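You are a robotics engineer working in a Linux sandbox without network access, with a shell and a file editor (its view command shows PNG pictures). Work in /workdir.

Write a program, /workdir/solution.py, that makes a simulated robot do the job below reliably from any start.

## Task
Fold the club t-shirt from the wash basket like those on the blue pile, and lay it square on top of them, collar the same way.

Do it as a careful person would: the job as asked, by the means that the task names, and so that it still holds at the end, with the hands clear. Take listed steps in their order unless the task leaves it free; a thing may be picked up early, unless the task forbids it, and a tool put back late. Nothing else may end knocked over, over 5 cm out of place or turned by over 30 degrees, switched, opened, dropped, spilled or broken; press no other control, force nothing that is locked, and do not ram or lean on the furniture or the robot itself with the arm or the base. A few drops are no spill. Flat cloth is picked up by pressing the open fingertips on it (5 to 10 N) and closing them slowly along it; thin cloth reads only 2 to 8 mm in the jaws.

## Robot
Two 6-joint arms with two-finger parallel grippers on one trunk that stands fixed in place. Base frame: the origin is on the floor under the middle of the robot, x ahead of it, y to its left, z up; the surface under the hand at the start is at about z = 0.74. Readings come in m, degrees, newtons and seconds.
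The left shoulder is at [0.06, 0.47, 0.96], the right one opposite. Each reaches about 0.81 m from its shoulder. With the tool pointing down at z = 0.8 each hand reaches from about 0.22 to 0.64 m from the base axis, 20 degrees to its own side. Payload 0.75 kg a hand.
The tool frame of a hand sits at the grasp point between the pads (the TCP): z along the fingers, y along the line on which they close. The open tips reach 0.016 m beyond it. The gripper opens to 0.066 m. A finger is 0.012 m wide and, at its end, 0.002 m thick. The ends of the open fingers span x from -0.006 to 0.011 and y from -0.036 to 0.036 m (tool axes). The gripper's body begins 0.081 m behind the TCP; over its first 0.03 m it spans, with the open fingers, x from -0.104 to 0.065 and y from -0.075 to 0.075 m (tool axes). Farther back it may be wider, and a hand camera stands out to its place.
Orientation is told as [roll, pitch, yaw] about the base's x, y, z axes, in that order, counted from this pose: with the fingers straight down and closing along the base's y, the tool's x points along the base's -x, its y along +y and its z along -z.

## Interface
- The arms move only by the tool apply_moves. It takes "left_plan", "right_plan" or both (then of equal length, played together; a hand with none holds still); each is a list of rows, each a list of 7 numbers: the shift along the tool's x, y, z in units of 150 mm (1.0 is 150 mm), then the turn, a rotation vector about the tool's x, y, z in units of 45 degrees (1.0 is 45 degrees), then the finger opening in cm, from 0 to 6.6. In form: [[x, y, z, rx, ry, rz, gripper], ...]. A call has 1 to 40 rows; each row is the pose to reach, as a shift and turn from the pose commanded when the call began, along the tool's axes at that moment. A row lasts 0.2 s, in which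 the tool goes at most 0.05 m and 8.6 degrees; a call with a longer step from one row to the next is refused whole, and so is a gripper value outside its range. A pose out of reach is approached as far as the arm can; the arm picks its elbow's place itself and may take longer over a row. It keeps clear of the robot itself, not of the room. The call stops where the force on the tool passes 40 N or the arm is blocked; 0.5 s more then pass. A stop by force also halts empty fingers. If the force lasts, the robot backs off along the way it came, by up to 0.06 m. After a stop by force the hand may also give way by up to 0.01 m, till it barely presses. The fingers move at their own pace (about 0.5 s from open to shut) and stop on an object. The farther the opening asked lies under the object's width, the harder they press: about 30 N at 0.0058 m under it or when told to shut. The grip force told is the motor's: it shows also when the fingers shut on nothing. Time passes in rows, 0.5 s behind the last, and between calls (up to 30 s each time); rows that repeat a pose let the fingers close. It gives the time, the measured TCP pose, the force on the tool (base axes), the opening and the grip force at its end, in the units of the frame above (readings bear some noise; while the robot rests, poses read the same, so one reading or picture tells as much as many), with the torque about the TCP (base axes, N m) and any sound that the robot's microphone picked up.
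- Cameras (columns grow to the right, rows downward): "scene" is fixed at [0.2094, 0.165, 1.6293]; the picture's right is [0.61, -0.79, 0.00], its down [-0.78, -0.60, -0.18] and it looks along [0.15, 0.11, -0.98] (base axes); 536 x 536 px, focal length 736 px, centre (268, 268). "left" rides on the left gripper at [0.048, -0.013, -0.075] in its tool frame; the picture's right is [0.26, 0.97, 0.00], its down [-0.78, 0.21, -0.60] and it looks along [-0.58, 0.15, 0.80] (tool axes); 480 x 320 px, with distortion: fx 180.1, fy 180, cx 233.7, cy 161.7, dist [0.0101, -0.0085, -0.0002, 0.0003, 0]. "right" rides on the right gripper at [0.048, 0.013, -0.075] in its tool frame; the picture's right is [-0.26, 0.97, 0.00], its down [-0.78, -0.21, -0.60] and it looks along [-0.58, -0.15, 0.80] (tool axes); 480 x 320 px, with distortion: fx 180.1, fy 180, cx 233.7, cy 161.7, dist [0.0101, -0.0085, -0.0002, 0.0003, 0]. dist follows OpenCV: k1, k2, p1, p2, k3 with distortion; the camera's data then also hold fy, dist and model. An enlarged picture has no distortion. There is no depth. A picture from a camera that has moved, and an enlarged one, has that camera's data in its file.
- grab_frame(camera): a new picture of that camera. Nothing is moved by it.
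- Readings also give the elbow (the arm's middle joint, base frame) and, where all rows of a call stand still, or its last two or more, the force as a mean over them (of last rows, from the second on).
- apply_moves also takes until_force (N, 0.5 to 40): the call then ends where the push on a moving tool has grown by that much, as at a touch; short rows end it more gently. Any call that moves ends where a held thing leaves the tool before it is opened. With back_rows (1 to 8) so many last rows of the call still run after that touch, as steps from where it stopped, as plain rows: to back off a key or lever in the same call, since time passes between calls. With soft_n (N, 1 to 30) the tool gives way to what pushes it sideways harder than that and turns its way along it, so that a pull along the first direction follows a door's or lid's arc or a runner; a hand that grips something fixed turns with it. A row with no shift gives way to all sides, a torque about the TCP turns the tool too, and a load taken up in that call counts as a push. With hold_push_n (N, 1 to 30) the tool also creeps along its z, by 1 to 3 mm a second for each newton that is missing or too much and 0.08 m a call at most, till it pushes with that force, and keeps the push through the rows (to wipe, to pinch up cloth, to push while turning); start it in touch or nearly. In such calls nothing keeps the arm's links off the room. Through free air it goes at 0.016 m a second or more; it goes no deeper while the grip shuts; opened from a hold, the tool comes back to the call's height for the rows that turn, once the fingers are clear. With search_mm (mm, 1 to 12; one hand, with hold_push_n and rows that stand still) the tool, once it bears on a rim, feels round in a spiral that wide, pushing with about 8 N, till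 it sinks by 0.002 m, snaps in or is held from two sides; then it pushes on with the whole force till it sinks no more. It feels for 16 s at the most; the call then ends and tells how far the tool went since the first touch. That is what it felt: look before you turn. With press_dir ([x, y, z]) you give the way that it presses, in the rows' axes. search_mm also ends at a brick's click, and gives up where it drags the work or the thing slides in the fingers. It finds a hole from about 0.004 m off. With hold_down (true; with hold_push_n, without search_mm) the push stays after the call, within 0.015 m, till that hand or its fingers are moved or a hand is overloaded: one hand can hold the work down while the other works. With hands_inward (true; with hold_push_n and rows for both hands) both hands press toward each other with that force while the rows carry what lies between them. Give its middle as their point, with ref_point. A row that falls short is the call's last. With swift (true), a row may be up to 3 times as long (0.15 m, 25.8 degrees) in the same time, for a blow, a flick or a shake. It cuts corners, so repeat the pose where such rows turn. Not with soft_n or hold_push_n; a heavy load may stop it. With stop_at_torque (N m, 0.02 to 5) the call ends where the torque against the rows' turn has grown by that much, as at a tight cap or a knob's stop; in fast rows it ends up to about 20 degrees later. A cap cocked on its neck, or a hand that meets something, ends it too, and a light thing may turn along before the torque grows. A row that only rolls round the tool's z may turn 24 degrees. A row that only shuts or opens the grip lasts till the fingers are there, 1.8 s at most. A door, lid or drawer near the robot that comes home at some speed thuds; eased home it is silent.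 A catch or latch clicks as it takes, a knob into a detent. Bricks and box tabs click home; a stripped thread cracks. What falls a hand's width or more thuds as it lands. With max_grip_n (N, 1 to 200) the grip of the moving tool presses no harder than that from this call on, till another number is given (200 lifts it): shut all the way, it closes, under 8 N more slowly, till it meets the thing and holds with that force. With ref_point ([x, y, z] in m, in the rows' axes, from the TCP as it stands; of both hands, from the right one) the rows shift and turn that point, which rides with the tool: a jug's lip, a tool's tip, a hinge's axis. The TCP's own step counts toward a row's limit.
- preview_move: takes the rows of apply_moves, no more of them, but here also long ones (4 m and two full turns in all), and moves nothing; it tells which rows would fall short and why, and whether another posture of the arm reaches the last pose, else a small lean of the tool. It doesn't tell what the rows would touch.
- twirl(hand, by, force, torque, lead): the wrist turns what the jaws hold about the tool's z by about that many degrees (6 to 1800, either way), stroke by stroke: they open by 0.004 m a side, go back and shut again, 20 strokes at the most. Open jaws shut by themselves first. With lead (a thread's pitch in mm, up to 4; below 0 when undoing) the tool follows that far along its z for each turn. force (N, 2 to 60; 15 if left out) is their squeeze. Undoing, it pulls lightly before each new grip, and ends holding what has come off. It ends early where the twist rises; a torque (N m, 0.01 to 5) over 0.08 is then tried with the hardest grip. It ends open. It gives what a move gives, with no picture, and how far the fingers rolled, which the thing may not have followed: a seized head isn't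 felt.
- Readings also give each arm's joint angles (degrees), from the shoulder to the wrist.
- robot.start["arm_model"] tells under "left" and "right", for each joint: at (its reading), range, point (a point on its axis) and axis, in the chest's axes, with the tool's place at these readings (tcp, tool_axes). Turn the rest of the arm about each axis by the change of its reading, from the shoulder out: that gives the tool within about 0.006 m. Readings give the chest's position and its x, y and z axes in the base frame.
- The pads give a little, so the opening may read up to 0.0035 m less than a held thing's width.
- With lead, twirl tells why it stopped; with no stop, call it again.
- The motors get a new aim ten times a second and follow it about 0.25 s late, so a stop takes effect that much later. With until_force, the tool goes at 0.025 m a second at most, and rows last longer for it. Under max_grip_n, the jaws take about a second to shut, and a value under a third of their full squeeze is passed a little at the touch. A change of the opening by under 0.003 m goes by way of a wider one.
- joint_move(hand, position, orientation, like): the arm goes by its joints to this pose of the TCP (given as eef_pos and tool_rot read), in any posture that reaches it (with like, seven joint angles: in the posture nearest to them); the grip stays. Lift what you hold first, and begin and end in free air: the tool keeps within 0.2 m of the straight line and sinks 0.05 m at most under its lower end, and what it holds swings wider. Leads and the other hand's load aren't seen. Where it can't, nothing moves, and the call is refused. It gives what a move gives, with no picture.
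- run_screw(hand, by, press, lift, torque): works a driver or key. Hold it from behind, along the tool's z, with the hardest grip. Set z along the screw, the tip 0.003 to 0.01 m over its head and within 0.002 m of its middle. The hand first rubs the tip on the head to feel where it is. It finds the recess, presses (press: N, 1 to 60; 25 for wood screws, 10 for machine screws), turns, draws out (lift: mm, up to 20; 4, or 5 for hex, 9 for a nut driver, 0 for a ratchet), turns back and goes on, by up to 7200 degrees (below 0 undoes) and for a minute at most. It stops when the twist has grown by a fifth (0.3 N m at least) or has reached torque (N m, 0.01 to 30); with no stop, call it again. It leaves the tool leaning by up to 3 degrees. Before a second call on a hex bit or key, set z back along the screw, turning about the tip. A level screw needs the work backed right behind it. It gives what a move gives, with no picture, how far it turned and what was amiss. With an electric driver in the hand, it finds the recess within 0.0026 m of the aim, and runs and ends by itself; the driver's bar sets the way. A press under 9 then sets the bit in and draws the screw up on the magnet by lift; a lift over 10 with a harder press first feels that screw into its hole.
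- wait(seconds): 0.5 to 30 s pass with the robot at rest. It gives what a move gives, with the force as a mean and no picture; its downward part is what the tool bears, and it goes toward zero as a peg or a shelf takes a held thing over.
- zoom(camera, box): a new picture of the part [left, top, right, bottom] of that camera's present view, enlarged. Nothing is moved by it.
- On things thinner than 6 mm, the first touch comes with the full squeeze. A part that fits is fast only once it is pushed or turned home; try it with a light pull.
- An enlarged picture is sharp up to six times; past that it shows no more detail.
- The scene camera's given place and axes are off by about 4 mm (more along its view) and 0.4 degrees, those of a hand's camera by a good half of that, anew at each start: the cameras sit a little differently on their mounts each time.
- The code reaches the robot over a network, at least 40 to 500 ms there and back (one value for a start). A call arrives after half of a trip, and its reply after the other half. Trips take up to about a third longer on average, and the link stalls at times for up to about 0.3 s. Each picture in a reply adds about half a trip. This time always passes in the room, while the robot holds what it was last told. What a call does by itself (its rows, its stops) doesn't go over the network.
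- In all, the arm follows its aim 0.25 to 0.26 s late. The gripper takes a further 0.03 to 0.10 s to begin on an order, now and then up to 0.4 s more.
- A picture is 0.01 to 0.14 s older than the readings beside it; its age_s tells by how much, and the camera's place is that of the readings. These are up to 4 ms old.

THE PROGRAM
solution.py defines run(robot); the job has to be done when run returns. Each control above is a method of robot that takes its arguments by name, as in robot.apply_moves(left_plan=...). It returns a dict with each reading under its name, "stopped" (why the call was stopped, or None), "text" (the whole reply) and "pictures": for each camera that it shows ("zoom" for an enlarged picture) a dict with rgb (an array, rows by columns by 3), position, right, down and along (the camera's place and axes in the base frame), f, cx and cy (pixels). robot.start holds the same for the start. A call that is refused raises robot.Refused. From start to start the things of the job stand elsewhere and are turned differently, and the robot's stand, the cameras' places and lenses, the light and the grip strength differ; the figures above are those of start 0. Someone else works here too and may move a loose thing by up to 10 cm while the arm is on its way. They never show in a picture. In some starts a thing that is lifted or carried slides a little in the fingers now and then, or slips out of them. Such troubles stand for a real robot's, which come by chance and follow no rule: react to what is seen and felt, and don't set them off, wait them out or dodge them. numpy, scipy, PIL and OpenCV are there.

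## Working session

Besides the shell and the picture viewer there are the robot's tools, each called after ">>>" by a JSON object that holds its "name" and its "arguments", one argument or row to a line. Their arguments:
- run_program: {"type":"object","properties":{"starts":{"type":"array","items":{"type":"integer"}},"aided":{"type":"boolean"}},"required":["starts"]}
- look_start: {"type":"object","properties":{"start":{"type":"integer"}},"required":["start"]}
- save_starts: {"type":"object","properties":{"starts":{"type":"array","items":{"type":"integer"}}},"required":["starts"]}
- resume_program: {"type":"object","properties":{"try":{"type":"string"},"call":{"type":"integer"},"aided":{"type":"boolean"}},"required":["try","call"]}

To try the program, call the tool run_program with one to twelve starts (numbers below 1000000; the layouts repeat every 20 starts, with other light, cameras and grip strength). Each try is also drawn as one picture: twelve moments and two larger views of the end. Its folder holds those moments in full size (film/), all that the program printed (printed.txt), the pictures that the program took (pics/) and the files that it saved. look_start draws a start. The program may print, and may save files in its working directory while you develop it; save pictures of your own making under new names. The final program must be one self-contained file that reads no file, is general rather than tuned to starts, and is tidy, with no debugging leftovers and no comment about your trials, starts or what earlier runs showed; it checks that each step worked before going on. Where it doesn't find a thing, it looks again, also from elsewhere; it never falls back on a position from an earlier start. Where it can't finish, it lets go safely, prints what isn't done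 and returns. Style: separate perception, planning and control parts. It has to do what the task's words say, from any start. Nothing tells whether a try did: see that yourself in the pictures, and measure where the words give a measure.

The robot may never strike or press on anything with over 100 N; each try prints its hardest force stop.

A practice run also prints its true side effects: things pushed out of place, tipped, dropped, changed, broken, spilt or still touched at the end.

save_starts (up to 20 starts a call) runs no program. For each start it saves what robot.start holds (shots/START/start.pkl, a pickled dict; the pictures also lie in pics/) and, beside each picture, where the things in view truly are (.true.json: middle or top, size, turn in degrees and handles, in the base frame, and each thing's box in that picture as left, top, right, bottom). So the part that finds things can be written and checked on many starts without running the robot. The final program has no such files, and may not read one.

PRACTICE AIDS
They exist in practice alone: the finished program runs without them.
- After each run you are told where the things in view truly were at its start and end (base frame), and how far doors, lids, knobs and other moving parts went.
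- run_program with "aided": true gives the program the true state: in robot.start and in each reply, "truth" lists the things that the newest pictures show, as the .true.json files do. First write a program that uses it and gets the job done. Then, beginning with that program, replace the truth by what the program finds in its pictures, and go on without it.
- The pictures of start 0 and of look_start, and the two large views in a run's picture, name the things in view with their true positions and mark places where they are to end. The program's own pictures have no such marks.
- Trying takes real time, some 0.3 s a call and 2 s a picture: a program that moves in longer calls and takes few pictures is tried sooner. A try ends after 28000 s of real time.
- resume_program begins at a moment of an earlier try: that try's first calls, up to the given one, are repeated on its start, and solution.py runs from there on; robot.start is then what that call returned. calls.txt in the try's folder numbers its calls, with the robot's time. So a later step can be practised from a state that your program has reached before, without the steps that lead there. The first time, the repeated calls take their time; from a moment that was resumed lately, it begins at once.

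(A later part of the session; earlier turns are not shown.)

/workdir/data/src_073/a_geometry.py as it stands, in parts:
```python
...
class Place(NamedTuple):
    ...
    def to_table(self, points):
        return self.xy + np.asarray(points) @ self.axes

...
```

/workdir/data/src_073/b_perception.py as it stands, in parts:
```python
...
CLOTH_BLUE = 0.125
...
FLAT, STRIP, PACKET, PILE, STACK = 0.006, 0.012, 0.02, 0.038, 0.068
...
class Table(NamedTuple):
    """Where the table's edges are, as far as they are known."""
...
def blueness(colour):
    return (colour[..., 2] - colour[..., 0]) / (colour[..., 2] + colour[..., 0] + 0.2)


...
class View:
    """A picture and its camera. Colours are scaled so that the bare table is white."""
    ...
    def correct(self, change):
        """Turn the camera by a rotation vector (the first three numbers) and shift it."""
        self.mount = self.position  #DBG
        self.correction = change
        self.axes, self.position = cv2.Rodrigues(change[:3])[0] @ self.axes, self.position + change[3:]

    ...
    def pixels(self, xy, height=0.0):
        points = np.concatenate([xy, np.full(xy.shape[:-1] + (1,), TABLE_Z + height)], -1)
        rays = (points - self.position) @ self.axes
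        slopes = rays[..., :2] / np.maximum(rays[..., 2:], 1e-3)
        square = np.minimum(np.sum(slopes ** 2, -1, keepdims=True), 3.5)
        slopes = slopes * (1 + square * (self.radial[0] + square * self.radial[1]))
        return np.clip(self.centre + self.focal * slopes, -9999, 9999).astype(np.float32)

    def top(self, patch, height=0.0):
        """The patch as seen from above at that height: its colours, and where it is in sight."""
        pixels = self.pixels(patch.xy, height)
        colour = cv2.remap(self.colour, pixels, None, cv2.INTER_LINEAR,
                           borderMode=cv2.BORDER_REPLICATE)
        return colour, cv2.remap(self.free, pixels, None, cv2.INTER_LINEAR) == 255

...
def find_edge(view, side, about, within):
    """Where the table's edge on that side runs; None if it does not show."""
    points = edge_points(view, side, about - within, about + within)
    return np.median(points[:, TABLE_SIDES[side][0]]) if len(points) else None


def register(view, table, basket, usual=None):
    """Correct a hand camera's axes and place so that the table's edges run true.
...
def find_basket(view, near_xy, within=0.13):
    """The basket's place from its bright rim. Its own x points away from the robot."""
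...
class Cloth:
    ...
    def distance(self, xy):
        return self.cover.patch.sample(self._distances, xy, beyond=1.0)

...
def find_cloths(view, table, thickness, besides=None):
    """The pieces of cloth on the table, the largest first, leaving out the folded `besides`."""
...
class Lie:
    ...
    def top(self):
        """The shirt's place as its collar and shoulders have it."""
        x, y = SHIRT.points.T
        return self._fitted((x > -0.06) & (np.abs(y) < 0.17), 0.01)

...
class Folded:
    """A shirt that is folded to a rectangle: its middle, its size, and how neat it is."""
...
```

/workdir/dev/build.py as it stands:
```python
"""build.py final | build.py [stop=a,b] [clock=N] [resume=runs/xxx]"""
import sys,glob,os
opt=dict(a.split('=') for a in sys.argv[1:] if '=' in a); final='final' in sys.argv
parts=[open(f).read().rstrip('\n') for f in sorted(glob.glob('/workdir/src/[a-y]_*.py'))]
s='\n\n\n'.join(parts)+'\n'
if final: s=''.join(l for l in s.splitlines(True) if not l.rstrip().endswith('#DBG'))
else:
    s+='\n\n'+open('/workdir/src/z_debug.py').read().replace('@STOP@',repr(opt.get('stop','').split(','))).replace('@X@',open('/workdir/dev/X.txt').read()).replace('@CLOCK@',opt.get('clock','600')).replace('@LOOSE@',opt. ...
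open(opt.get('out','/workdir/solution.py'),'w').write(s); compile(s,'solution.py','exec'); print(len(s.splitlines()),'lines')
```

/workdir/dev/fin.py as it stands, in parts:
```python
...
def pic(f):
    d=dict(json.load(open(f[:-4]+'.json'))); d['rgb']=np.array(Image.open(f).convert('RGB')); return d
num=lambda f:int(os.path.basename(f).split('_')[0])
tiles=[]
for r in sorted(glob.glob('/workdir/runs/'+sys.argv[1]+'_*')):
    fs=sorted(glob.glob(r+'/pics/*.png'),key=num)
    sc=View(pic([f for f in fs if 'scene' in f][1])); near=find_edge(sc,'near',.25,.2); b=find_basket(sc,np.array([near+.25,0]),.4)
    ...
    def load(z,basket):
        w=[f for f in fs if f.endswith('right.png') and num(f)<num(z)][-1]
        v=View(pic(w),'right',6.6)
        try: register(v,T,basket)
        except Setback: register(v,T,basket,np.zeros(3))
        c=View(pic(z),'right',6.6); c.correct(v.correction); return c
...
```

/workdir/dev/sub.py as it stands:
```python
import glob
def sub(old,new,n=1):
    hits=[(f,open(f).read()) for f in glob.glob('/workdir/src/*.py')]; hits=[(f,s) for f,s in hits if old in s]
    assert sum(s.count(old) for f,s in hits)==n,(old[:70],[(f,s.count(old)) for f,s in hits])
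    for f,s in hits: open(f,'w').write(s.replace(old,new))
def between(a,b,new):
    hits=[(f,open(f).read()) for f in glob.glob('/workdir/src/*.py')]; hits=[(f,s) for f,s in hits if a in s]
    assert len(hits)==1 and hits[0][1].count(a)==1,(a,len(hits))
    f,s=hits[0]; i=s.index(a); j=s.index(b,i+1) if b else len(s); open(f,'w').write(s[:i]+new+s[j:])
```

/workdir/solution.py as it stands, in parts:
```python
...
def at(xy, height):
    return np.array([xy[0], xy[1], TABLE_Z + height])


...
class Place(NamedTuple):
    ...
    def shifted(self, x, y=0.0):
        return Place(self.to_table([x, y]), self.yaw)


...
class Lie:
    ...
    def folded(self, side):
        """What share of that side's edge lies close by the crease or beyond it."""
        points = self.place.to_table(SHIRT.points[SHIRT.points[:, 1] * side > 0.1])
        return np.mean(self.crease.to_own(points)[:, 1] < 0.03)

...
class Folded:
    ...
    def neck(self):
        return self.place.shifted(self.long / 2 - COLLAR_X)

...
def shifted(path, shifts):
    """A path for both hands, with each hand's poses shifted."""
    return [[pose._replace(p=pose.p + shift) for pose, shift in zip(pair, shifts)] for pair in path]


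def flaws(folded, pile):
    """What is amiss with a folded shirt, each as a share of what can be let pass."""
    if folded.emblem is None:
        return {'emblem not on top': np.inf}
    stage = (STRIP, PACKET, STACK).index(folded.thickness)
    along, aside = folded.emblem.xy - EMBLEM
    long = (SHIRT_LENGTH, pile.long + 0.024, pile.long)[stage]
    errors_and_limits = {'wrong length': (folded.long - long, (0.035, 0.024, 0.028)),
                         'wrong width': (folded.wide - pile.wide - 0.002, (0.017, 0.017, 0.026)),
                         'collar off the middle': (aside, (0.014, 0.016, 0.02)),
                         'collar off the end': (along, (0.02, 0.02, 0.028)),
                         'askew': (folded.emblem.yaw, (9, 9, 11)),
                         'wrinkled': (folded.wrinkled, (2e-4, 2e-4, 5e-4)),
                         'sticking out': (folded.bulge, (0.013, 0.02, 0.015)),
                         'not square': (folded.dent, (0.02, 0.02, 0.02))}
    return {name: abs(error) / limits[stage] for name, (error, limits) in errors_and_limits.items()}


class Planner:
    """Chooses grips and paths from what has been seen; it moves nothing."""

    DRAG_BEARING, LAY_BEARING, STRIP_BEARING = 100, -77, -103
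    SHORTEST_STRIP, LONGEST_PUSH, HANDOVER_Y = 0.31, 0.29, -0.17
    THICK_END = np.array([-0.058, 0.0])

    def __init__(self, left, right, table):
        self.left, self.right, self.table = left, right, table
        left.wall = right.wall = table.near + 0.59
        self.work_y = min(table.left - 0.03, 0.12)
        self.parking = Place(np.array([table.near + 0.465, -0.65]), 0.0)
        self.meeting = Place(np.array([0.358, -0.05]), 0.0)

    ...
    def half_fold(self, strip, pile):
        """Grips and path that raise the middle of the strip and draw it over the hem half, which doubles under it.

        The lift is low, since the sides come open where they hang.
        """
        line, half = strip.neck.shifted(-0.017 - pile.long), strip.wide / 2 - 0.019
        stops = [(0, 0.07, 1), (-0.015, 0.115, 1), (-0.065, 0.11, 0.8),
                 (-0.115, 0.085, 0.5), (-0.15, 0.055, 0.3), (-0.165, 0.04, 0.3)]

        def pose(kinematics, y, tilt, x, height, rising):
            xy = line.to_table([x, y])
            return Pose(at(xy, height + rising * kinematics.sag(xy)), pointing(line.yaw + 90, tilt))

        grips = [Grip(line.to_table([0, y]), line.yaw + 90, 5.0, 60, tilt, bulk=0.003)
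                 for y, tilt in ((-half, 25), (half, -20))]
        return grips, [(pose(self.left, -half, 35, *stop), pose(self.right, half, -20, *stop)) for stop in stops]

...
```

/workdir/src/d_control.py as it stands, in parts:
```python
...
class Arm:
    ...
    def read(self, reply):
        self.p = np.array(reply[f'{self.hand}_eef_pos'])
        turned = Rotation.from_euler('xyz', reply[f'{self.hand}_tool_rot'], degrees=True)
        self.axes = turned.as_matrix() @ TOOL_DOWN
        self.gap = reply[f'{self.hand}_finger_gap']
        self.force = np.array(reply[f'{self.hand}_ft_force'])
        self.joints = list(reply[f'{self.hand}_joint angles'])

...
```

View /tmp/fin.png

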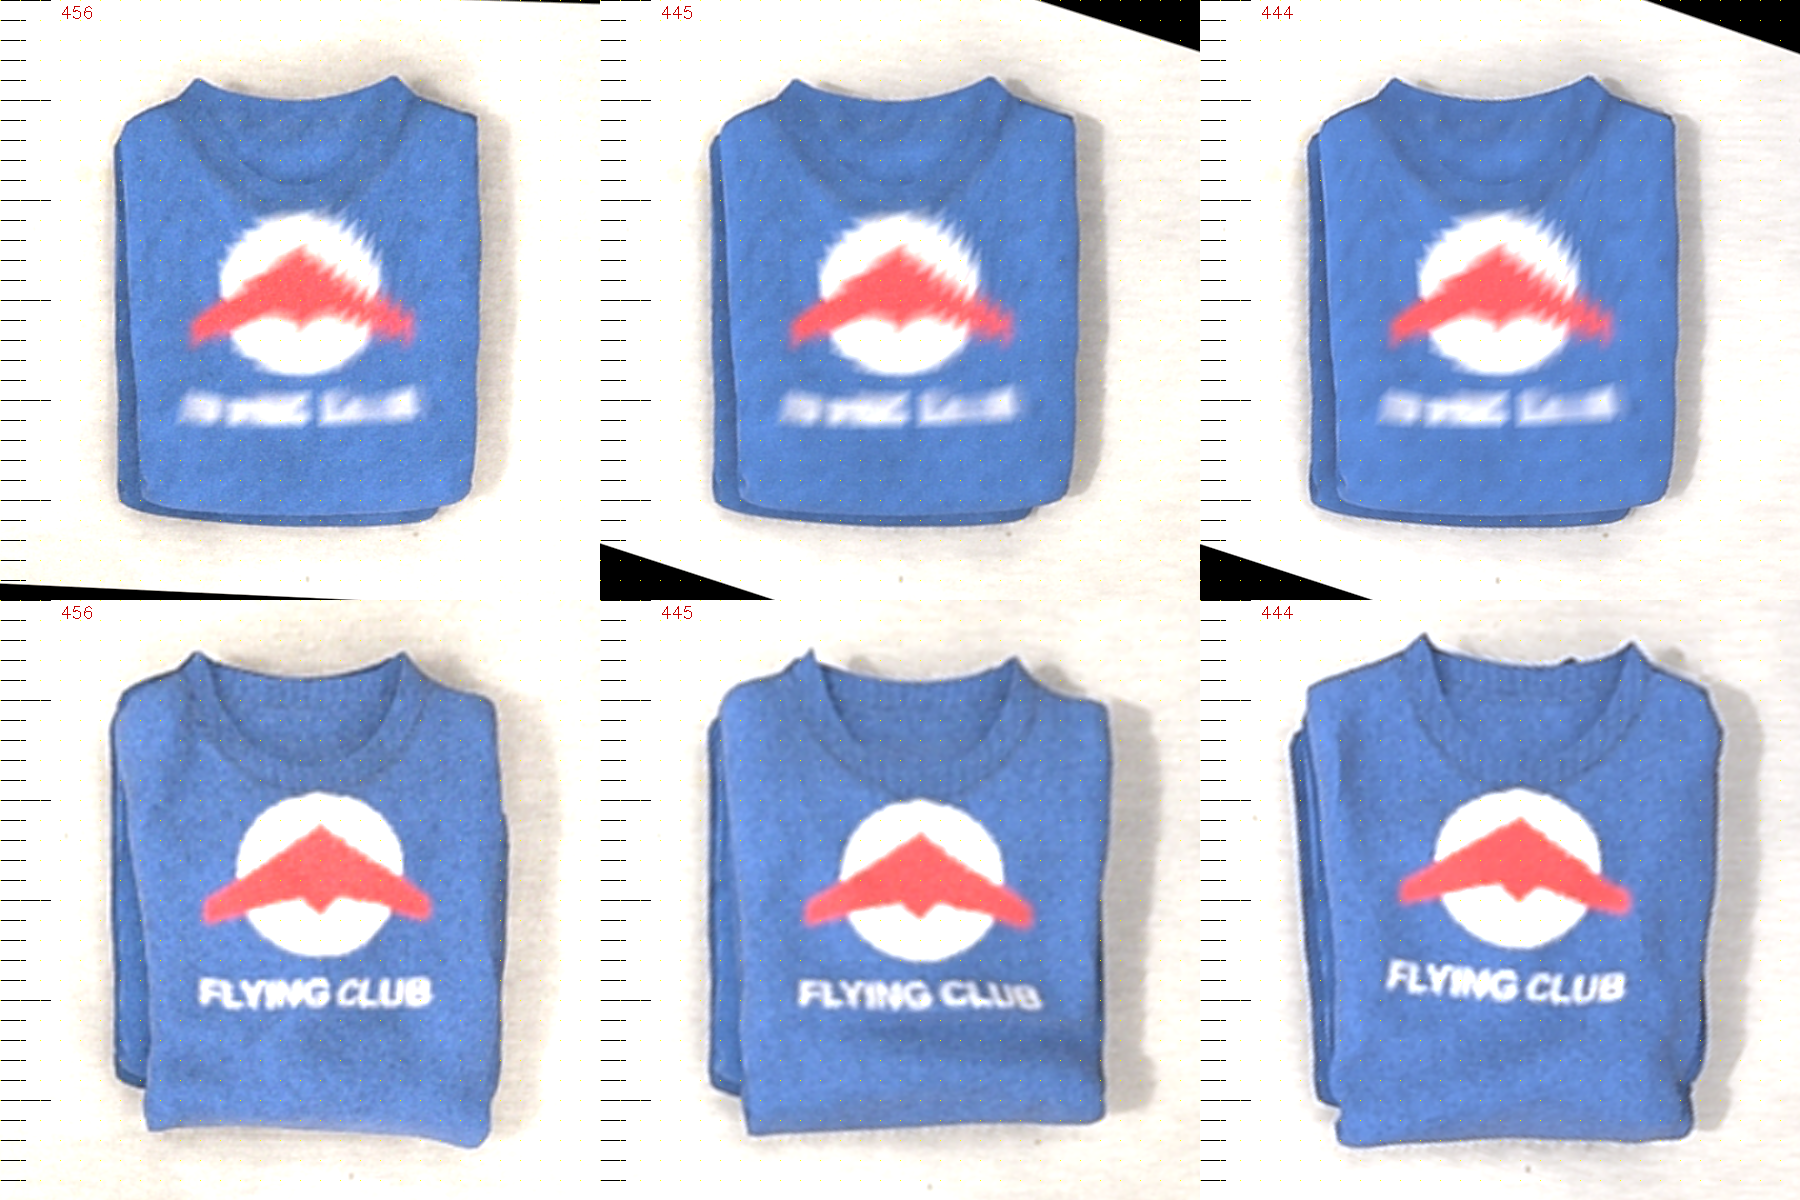

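View /workdir/runs/073_start456/film.png

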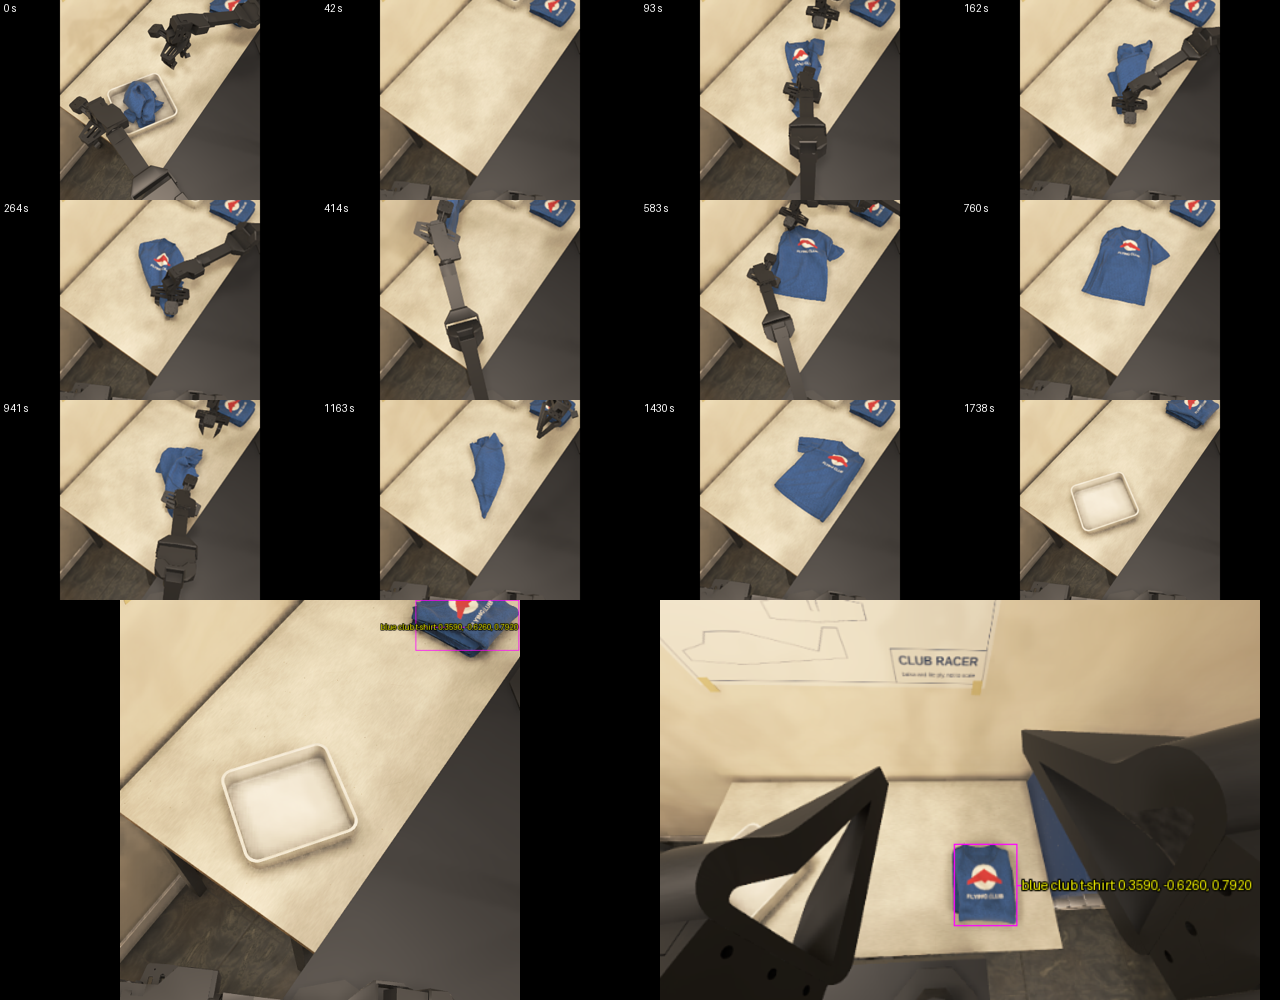

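```bash
cd /workdir && python3 - <<'E'
import json,glob
seen=set()
for f in glob.glob('shots/*/pics/*.true.json')+glob.glob('shots/*/*.true.json'):
    j=json.load(open(f)); L=j if isinstance(j,list) else j.get('things',j)
    for t in (L if isinstance(L,list) else L.values()):
        if isinstance(t,dict) and 'folded' in str(t.get('name')):
            k=str({a:b for a,b in t.items() if a!='box'})
            if k not in seen and len(seen)<6: seen.add(k); print(k)
E
cat > dev/fin3.py <<'E'
exec(open('/workdir/dev/fin.py').read().split('tiles=[]')[0])
def prof(v,f,h):
    g=(np.indices((640,640)).transpose(1,2,0)-320)*0.0005
    img=cv2.remap(v.colour,v.pixels(f.place.to_table(g),h),None,cv2.INTER_LINEAR)
    b=cv2.GaussianBlur(img[...,0],(0,0),1.0); lo=np.median(b[200:260,200:240]); m=np.uint8(cv2.GaussianBlur(blueness(img),(0,0),1.0)>CLOTH_BLUE)
    c=max(cv2.findContours(m,cv2.RETR_EXTERNAL,cv2.CHAIN_APPROX_NONE)[0],key=cv2.contourArea); m[:]=0; cv2.drawContours(m,[c],0,1,-1)
    cols=[k for k in range(640) if m[:,k].sum()>200]; top=np.array([np.nonzero(m[:,k])[0].max() for k in cols]); bot=np.array([np.nonzero(m[:,k])[0].min() for k in cols])
    n=len(cols); return np.array([top.max(),np.median(top[n//2-25:n//2+25]),np.median(bot[n//5:-n//5]),bot.min()])*.5-160
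for r in sorted(sum((glob.glob('/workdir/runs/'+a+'_*') for a in sys.argv[1:]),[])):
  try:
    fs=sorted(glob.glob(r+'/pics/*.png'),key=num)
    sc=View(pic([f for f in fs if 'scene' in f][1])); near=find_edge(sc,'near',.25,.2); b=find_basket(sc,np.array([near+.25,0]),.4)
    left=find_edge(sc,'left',b.xy[1]+.37,.25); T=Table(near,left); zs=[f for f in fs if 'zoom' in f]
    def load(z):
        w=[f for f in fs if f.endswith('right.png') and num(f)<num(z)][-1]; v=View(pic(w),'right',6.6)
        try: register(v,T,b)
        except Setback: register(v,T,b,np.zeros(3))
        c=View(pic(z),'right',6.6); c.correct(v.correction); return c
    def meas(c,th): return Folded(min(find_cloths(c,T,th),key=lambda k:k.distance(np.array([near+.2,left-.98]))),0)
    c0=load(zs[0]); p=meas(c0,PILE); c=load(zs[-1]); t=meas(c,STACK); P=prof(c0,p,.04); Q=prof(c,t,.043)
    print(r[-12:],'pile tip-edge %.0f neck-edge %.0f'%(P[0]-P[2],P[1]-P[2]),'| top tip-edge %.0f neck-edge %.0f extreme %.0f'%(Q[0]-Q[2],Q[1]-Q[2],Q[0]-Q[3]),'| own L %.0f pileL %.0f'%(t.long*1e3,p.long*1e3),flush=True)
  except Exception as e: print(r[-12:],'--',repr(e)[:60])
E
python3 -W ignore dev/fin3.py 069 070 073; grep -n "STACK\|pile.long\|SHORTEST_STRIP" src/[a-e]*.py | grep -v DBG | cut -c1-170
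```

```text
069_start400 pile tip-edge 226 neck-edge 214 | top tip-edge 236 neck-edge 224 extreme 237 | own L 220 pileL 222
069_start401 pile tip-edge 224 neck-edge 212 | top tip-edge 234 neck-edge 218 extreme 239 | own L 221 pileL 222
069_start402 pile tip-edge 226 neck-edge 215 | top tip-edge 240 neck-edge 224 extreme 244 | own L 226 pileL 222
069_start403 pile tip-edge 226 neck-edge 214 | top tip-edge 234 neck-edge 222 extreme 238 | own L 222 pileL 224
069_start404 pile tip-edge 224 neck-edge 212 | top tip-edge 232 neck-edge 217 extreme 234 | own L 221 pileL 222
069_start405 -- Setback("the table's edges are not in sight")
069_start406 pile tip-edge 226 neck-edge 214 | top tip-edge 236 neck-edge 224 extreme 237 | own L 222 pileL 222
069_start407 pile tip-edge 226 neck-edge 215 | top tip-edge 236 neck-edge 222 extreme 238 | own L 219 pileL 223
069_start408 -- TypeError("unsupported operand type(s) for -: 'NoneType' and
069_start409 pile tip-edge 224 neck-edge 214 | top tip-edge 238 neck-edge 225 extreme 246 | own L 229 pileL 222
069_start410 pile tip-edge 226 neck-edge 214 | top tip-edge 250 neck-edge 236 extreme 255 | own L 237 pileL 223
069_start411 pile tip-edge 224 neck-edge 213 | top tip-edge 224 neck-edge 212 extreme 232 | own L 214 pileL 222
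070_start412 pile tip-edge 226 neck-edge 214 | top tip-edge 233 neck-edge 218 extreme 237 | own L 219 pileL 222
070_start413 pile tip-edge 224 neck-edge 214 | top tip-edge 234 neck-edge 222 extreme 236 | own L 222 pileL 222
070_start414 pile tip-edge 224 neck-edge 212 | top tip-edge 241 neck-edge 230 extreme 244 | own L 231 pileL 222
070_start415 pile tip-edge 225 neck-edge 214 | top tip-edge 240 neck-edge 232 extreme 240 | own L 227 pileL 223
070_start416 pile tip-edge 224 neck-edge 213 | top tip-edge 316 neck-edge 253 extreme 320 | own L 307 pileL 224
070_start417 pile tip-edge 226 neck-edge 214 | top tip-edge 237 neck-edge 223 extreme 244 | own L 225 pileL 224
070_start418 pile tip-edge 227 neck-edge 216 | top tip-edge 232 neck-edge 219 extreme 236 | own L 215 pileL 223
070_start419 pile tip-edge 226 neck-edge 214 | top tip-edge 238 neck-edge 225 extreme 244 | own L 224 pileL 223
070_start420 pile tip-edge 226 neck-edge 215 | top tip-edge 242 neck-edge 229 extreme 242 | own L 228 pileL 223
070_start422 pile tip-edge 226 neck-edge 214 | top tip-edge 242 neck-edge 230 extreme 243 | own L 226 pileL 222
070_start426 pile tip-edge 225 neck-edge 214 | top tip-edge 232 neck-edge 218 extreme 234 | own L 219 pileL 221
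070_start429 pile tip-edge 223 neck-edge 212 | top tip-edge 226 neck-edge 216 extreme 228 | own L 214 pileL 222
073_start441 pile tip-edge 224 neck-edge 213 | top tip-edge 236 neck-edge 222 extreme 242 | own L 226 pileL 224
073_start443 pile tip-edge 226 neck-edge 214 | top tip-edge 234 neck-edge 220 extreme 241 | own L 221 pileL 224
073_start444 pile tip-edge 224 neck-edge 213 | top tip-edge 249 neck-edge 236 extreme 253 | own L 239 pileL 223
073_start445 pile tip-edge 223 neck-edge 212 | top tip-edge 235 neck-edge 222 extreme 239 | own L 224 pileL 223
073_start447 pile tip-edge 226 neck-edge 215 | top tip-edge 240 neck-edge 226 extreme 246 | own L 225 pileL 223
073_start448 pile tip-edge 224 neck-edge 212 | top tip-edge 224 neck-edge 212 extreme 226 | own L 215 pileL 222
073_start450 pile tip-edge 226 neck-edge 214 | top tip-edge 252 neck-edge 236 extreme 258 | own L 239 pileL 223
073_start451 pile tip-edge 224 neck-edge 212 | top tip-edge 232 neck-edge 218 extreme 237 | own L 221 pileL 222
073_start452 pile tip-edge 226 neck-edge 214 | top tip-edge 242 neck-edge 228 extreme 246 | own L 228 pileL 223
073_start456 pile tip-edge 224 neck-edge 212 | top tip-edge 236 neck-edge 224 extreme 245 | own L 226 pileL 223
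073_start457 pile tip-edge 224 neck-edge 213 | top tip-edge 230 neck-edge 216 extreme 232 | own L 218 pileL 224
073_start458 pile tip-edge 226 neck-edge 215 | top tip-edge 234 neck-edge 218 extreme 235 | own L 219 pileL 222
src/b_perception.py:11:FLAT, STRIP, PACKET, PILE, STACK = 0.006, 0.012, 0.02, 0.038, 0.068
src/c_planning.py:213:    stage = (STRIP, PACKET, STACK).index(folded.thickness)
src/c_planning.py:215:    long = (SHIRT_LENGTH, pile.long + 0.024, pile.long)[stage]
src/c_planning.py:231:    SHORTEST_STRIP, LONGEST_PUSH, HANDOVER_Y = 0.31, 0.29, -0.17
src/c_planning.py:365:        line, half = strip.neck.shifted(-0.017 - pile.long), strip.wide / 2 - 0.019
src/c_planning.py:382:        start, goal = packet.place, place.shifted((pile.long + packet.long) / 2 + 0.036)
src/c_planning.py:467:        surplus = packet.long + packet.emblem.xy[0] - EMBLEM[0] - pile.long - 0.016
src/c_planning.py:468:        end = 0.017 - pile.long / 2 - np.clip(0.7 * surplus, 0, 0.011)
src/e_job.py:128:                if (pile.emblem or thickness == STACK) and 0.18 < pile.long < Planner.SHORTEST_STRIP:
src/e_job.py:318:        if strip.long < Planner.SHORTEST_STRIP:
src/e_job.py:333:        if self.faults(self.packet, slid) or self.packet.long > Planner.SHORTEST_STRIP or self.misses > 3:
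src/e_job.py:352:        if packet is None or length(packet.place.xy - pile.place.xy) < pile.long - 0.02 or self.misses > 4:
src/e_job.py:366:        astray = find_cloths(self.look(self.pile.place.xy), self.table, STACK, self.pile)
src/e_job.py:368:            self.top = self.see_pile(STACK)
```

```bash
cd /workdir/dev && cat > /tmp/p.py <<'E'
exec(open('sub.py').read())
sub("strip.neck.shifted(-0.017 - pile.long)","strip.neck.shifted(-0.004 - pile.long)")
sub('''(-0.065, 0.11, 0.8),
                 (-0.115, 0.085, 0.5), (-0.15, 0.055, 0.3), (-0.165, 0.04, 0.3)]''','''(-0.072, 0.11, 0.8),
                 (-0.126, 0.085, 0.5), (-0.163, 0.055, 0.3), (-0.178, 0.04, 0.3)]''')
sub("pile.long + 0.024, pile.long)[stage]","pile.long + 0.011, pile.long - 0.017)[stage]")
sub("(folded.long - long, (0.035, 0.024, 0.028))","(folded.long - long, (0.035, 0.024, 0.018))")
sub('''    """What is amiss with a folded shirt, each as a share of what can be let pass."""
''','''    """What is amiss with a folded shirt, each as a share of what can be let pass.

    On the pile it measures short, since its thin collar end lies lower than the height it is mapped at.
    """
''')
sub("EMBLEM[0] - pile.long - 0.016","EMBLEM[0] - pile.long - 0.003")
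sub("end = 0.017 - pile.long / 2","end = 0.027 - pile.long / 2")
sub("THICK_END = np.array([-0.058, 0.0])","THICK_END = np.array([-0.052, 0.0])")
E
python3 -c "exec(open('/tmp/p.py').read())"; cd /workdir
python3 dev/build.py final && python3 dev/lint.py && rm -rf data/src_074 && cp -r src data/src_074 && cp solution.py data/solution_074.py; diff data/solution_073.py solution.py; python3 -c "import solution"
```

```text
1962 lines
967c967,970
<     """What is amiss with a folded shirt, each as a share of what can be let pass."""
---
>     """What is amiss with a folded shirt, each as a share of what can be let pass.
> 
>     On the pile it measures short, since its thin collar end lies lower than the height it is mapped at.
>     """
972,973c975,976
<     long = (SHIRT_LENGTH, pile.long + 0.024, pile.long)[stage]
<     errors_and_limits = {'wrong length': (folded.long - long, (0.035, 0.024, 0.028)),
---
>     long = (SHIRT_LENGTH, pile.long + 0.011, pile.long - 0.017)[stage]
>     errors_and_limits = {'wrong length': (folded.long - long, (0.035, 0.024, 0.018)),
989c992
<     THICK_END = np.array([-0.058, 0.0])
---
>     THICK_END = np.array([-0.052, 0.0])
1122,1124c1125,1127
<         line, half = strip.neck.shifted(-0.017 - pile.long), strip.wide / 2 - 0.019
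<         stops = [(0, 0.07, 1), (-0.015, 0.115, 1), (-0.065, 0.11, 0.8),
<                  (-0.115, 0.085, 0.5), (-0.15, 0.055, 0.3), (-0.165, 0.04, 0.3)]
---
>         line, half = strip.neck.shifted(-0.004 - pile.long), strip.wide / 2 - 0.019
>         stops = [(0, 0.07, 1), (-0.015, 0.115, 1), (-0.072, 0.11, 0.8),
>                  (-0.126, 0.085, 0.5), (-0.163, 0.055, 0.3), (-0.178, 0.04, 0.3)]
1224,1225c1227,1228
<         surplus = packet.long + packet.emblem.xy[0] - EMBLEM[0] - pile.long - 0.016
<         end = 0.017 - pile.long / 2 - np.clip(0.7 * surplus, 0, 0.011)
---
>         surplus = packet.long + packet.emblem.xy[0] - EMBLEM[0] - pile.long - 0.003
>         end = 0.027 - pile.long / 2 - np.clip(0.7 * surplus, 0, 0.011)
```

>>> {"name": "run_program", "arguments": {
  "starts": [460,462,466,469,473,475]
}}

```text
start 460: the program ran to its end; ended at 524 s after 391 calls; force stops 0; side effects: none; picture: runs/074_start460/film.png
truly, at the start (base frame, m): blue club t-shirt middle [0.428, 0.219, 0.776], its own corners (two of the hem, then the upper outer ends) [[0.397, 0.19, 0.746], [0.416, 0.246, 0.745], [0.411, 0.309, 0.745], [0.458, 0.166, 0.745]], the middle of its top edge [0.451, 0.279, 0.769], 19% lying open; wash basket middle [0.419, 0.222, 0.77], turned -99.0 degrees
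truly, at the end (base frame, m): blue club t-shirt middle [0.425, -0.588, 0.792], its own corners (two of the hem, then the upper outer ends) [[0.518, -0.56, 0.789], [0.516, -0.635, 0.792], [0.465, -0.544, 0.795], [0.459, -0.642, 0.792]], the middle of its top edge [0.541, -0.586, 0.783], 29% lying open
truly, parts that move: top tool cabinet drawer slides from 0 (shut) to 375 (open) mm: 0 at the start, 0 to 0 on the way, 0 at the end; second tool cabinet drawer slides from 0 (shut) to 375 (open) mm: 0 at the start, 0 to 0 on the way, 0 at the end; third tool cabinet drawer slides from 0 (shut) to 375 (open) mm: 0 at the start, 0 to 0 on the way, 0 at the end

start 462: the program ran to its end; ended at 704 s after 516 calls; force stops 0; side effects: none; picture: runs/074_start462/film.png
truly, at the start (base frame, m): blue club t-shirt middle [0.466, -0.097, 0.776], its own corners (two of the hem, then the upper outer ends) [[0.449, -0.137, 0.746], [0.445, -0.078, 0.745], [0.414, -0.022, 0.745], [0.515, -0.134, 0.745]], the middle of its top edge [0.463, -0.033, 0.769], 20% lying open; wash basket middle [0.456, -0.099, 0.77], turned -75.0 degrees
truly, at the end (base frame, m): blue club t-shirt middle [0.415, -0.89, 0.794], its own corners (two of the hem, then the upper outer ends) [[0.487, -0.885, 0.788], [0.479, -0.916, 0.791], [0.455, -0.829, 0.798], [0.469, -0.942, 0.796]], the middle of its top edge [0.534, -0.893, 0.783], 28% lying open
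truly, parts that move: top tool cabinet drawer slides from 0 (shut) to 375 (open) mm: 0 at the start, 0 to 0 on the way, 0 at the end; second tool cabinet drawer slides from 0 (shut) to 375 (open) mm: 0 at the start, 0 to 0 on the way, 0 at the end; third tool cabinet drawer slides from 0 (shut) to 375 (open) mm: 0 at the start, 0 to 0 on the way, 0 at the end

start 466: the program ran to its end; ended at 937 s after 624 calls; force stops 0; side effects: none; picture: runs/074_start466/film.png
truly, at the start (base frame, m): blue club t-shirt middle [0.43, -0.076, 0.776], its own corners (two of the hem, then the upper outer ends) [[0.417, -0.117, 0.746], [0.407, -0.058, 0.745], [0.371, -0.006, 0.745], [0.483, -0.107, 0.745]], the middle of its top edge [0.421, -0.012, 0.769], 20% lying open; wash basket middle [0.421, -0.078, 0.77], turned -69.0 degrees
truly, at the end (base frame, m): blue club t-shirt middle [0.412, -0.834, 0.795], its own corners (two of the hem, then the upper outer ends) [[0.478, -0.804, 0.789], [0.488, -0.852, 0.79], [0.463, -0.774, 0.799], [0.469, -0.864, 0.792]], the middle of its top edge [0.529, -0.822, 0.783], 28% lying open

start 469: the program ran to its end; ended at 2362 s after 1647 calls; force stops 0; side effects: none; picture: runs/074_start469/film.png
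truly, at the start (base frame, m): blue club t-shirt middle [0.454, 0.03, 0.776], its own corners (two of the hem, then the upper outer ends) [[0.437, -0.009, 0.746], [0.433, 0.05, 0.745], [0.402, 0.106, 0.745], [0.503, -0.007, 0.745]], the middle of its top edge [0.451, 0.094, 0.769], 20% lying open; wash basket middle [0.445, 0.029, 0.77], turned -75.0 degrees
truly, at the end (base frame, m): blue club t-shirt middle [0.378, -0.716, 0.795], its own corners (two of the hem, then the upper outer ends) [[0.469, -0.692, 0.792], [0.467, -0.769, 0.786], [0.415, -0.67, 0.795], [0.415, -0.758, 0.793]], the middle of its top edge [0.49, -0.712, 0.784], 27% lying open
spread: a pose was out of reach
spread: a pose was out of reach
spread: a pinch came up empty
fetch_pile: the fingers rode up on the pile
looking: the table's edges are not in sight
looking: the table's edges are not in sight
inspect: the shirt clung to a finger
fetch_pile: the fingers rode up on the pile

start 473: the program ran to its end; ended at 632 s after 429 calls; force stops 0; side effects: none; picture: runs/074_start473/film.png
truly, at the start (base frame, m): blue club t-shirt middle [0.398, -0.041, 0.776], its own corners (two of the hem, then the upper outer ends) [[0.369, -0.073, 0.746], [0.384, -0.015, 0.745], [0.373, 0.047, 0.745], [0.433, -0.091, 0.745]], the middle of its top edge [0.415, 0.021, 0.769], 20% lying open; wash basket middle [0.388, -0.039, 0.77], turned -94.0 degrees
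truly, at the end (base frame, m): blue club t-shirt middle [0.43, -0.799, 0.794], its own corners (two of the hem, then the upper outer ends) [[0.519, -0.789, 0.791], [0.508, -0.834, 0.795], [0.472, -0.74, 0.798], [0.482, -0.849, 0.792]], the middle of its top edge [0.543, -0.785, 0.783], 28% lying open
truly, parts that move: top tool cabinet drawer slides from 0 (shut) to 375 (open) mm: 0 at the start, 0 to 0 on the way, 0 at the end; second tool cabinet drawer slides from 0 (shut) to 375 (open) mm: 0 at the start, 0 to 0 on the way, 0 at the end; third tool cabinet drawer slides from 0 (shut) to 375 (open) mm: 0 at the start, 0 to 0 on the way, 0 at the end

start 475: the program ran to its end; ended at 736 s after 464 calls; force stops 1, the hardest at 40 N; side effects: none; picture: runs/074_start475/film.png
truly, at the start (base frame, m): blue club t-shirt middle [0.472, -0.11, 0.776], its own corners (two of the hem, then the upper outer ends) [[0.437, -0.134, 0.746], [0.465, -0.082, 0.745], [0.47, -0.019, 0.745], [0.494, -0.168, 0.745]], the middle of its top edge [0.505, -0.055, 0.769], 19% lying open; wash basket middle [0.464, -0.106, 0.77], turned -108.0 degrees
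truly, at the end (base frame, m): blue club t-shirt middle [0.414, -0.875, 0.795], its own corners (two of the hem, then the upper outer ends) [[0.471, -0.889, 0.787], [0.492, -0.887, 0.785], [0.457, -0.833, 0.798], [0.491, -0.902, 0.788]], the middle of its top edge [0.539, -0.88, 0.783], 29% lying open
truly, parts that move: second tool cabinet drawer slides from 0 (shut) to 375 (open) mm: 0 at the start, 0 to 0 on the way, 0 at the end; third tool cabinet drawer slides from 0 (shut) to 375 (open) mm: 0 at the start, 0 to 0 on the way, 0 at the end
spread: a pinch came up empty
spread: a pinch came up empty
return_pile: stopped in row 2 (left hand): the force on the tool passed its limit at 40 N (the readi
```

```bash
cd /workdir && cmp solution.py data/solution_074.py && python3 -W ignore dev/fin.py 074; python3 -W ignore dev/fin3.py 074
```

```text
460 pile L0.224 W0.180 | top L0.219 W0.187 ext [0.221 0.195] bulge 0.004 dent 0.006 em [6. 2.] -2 wr 0.0 moved [ 7. -1.] yaw 0.3 cam [ 0.27 -0.48  1.55]
462 pile L0.221 W0.175 | top L0.214 W0.189 ext [0.215 0.194] bulge 0.003 dent 0.008 em [ 10. -12.] 3 wr 0.0 moved [ 2. 18.] yaw -1.9 cam [ 0.25 -0.58  1.54]
466 pile L0.223 W0.176 | top L0.215 W0.192 ext [0.217 0.197] bulge 0.003 dent 0.007 em [  1. -16.] 3 wr 0.0 moved [-2. 15.] yaw 3.2 cam [ 0.26 -0.56  1.54]
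469 pile L0.224 W0.179 | top L0.214 W0.179 ext [0.221 0.186] bulge 0.007 dent 0.009 em [ 8. -3.] 0 wr 0.2 moved [ 9. 20.] yaw -0.1 cam [ 0.26 -0.53  1.55]
473 pile L0.222 W0.177 | top L0.217 W0.190 ext [0.219 0.196] bulge 0.003 dent 0.016 em [ 3. -9.] 1 wr 0.0 moved [15. -2.] yaw 2.0 cam [ 0.26 -0.55  1.54]
475 pile L0.223 W0.177 | top L0.221 W0.180 ext [0.225 0.188] bulge 0.004 dent 0.008 em [-1. -5.] -1 wr 0.0 moved [1. 9.] yaw -0.9 cam [ 0.25 -0.58  1.54]
074_start460 pile tip-edge 227 neck-edge 216 | top tip-edge 234 neck-edge 221 extreme 234 | own L 219 pileL 224
074_start462 pile tip-edge 226 neck-edge 214 | top tip-edge 232 neck-edge 218 extreme 232 | own L 214 pileL 221
074_start466 pile tip-edge 226 neck-edge 214 | top tip-edge 228 neck-edge 213 extreme 232 | own L 215 pileL 223
074_start469 pile tip-edge 226 neck-edge 214 | top tip-edge 227 neck-edge 212 extreme 232 | own L 214 pileL 224
074_start473 pile tip-edge 225 neck-edge 214 | top tip-edge 230 neck-edge 220 extreme 232 | own L 217 pileL 222
074_start475 pile tip-edge 226 neck-edge 215 | top tip-edge 238 neck-edge 226 extreme 240 | own L 221 pileL 223
```

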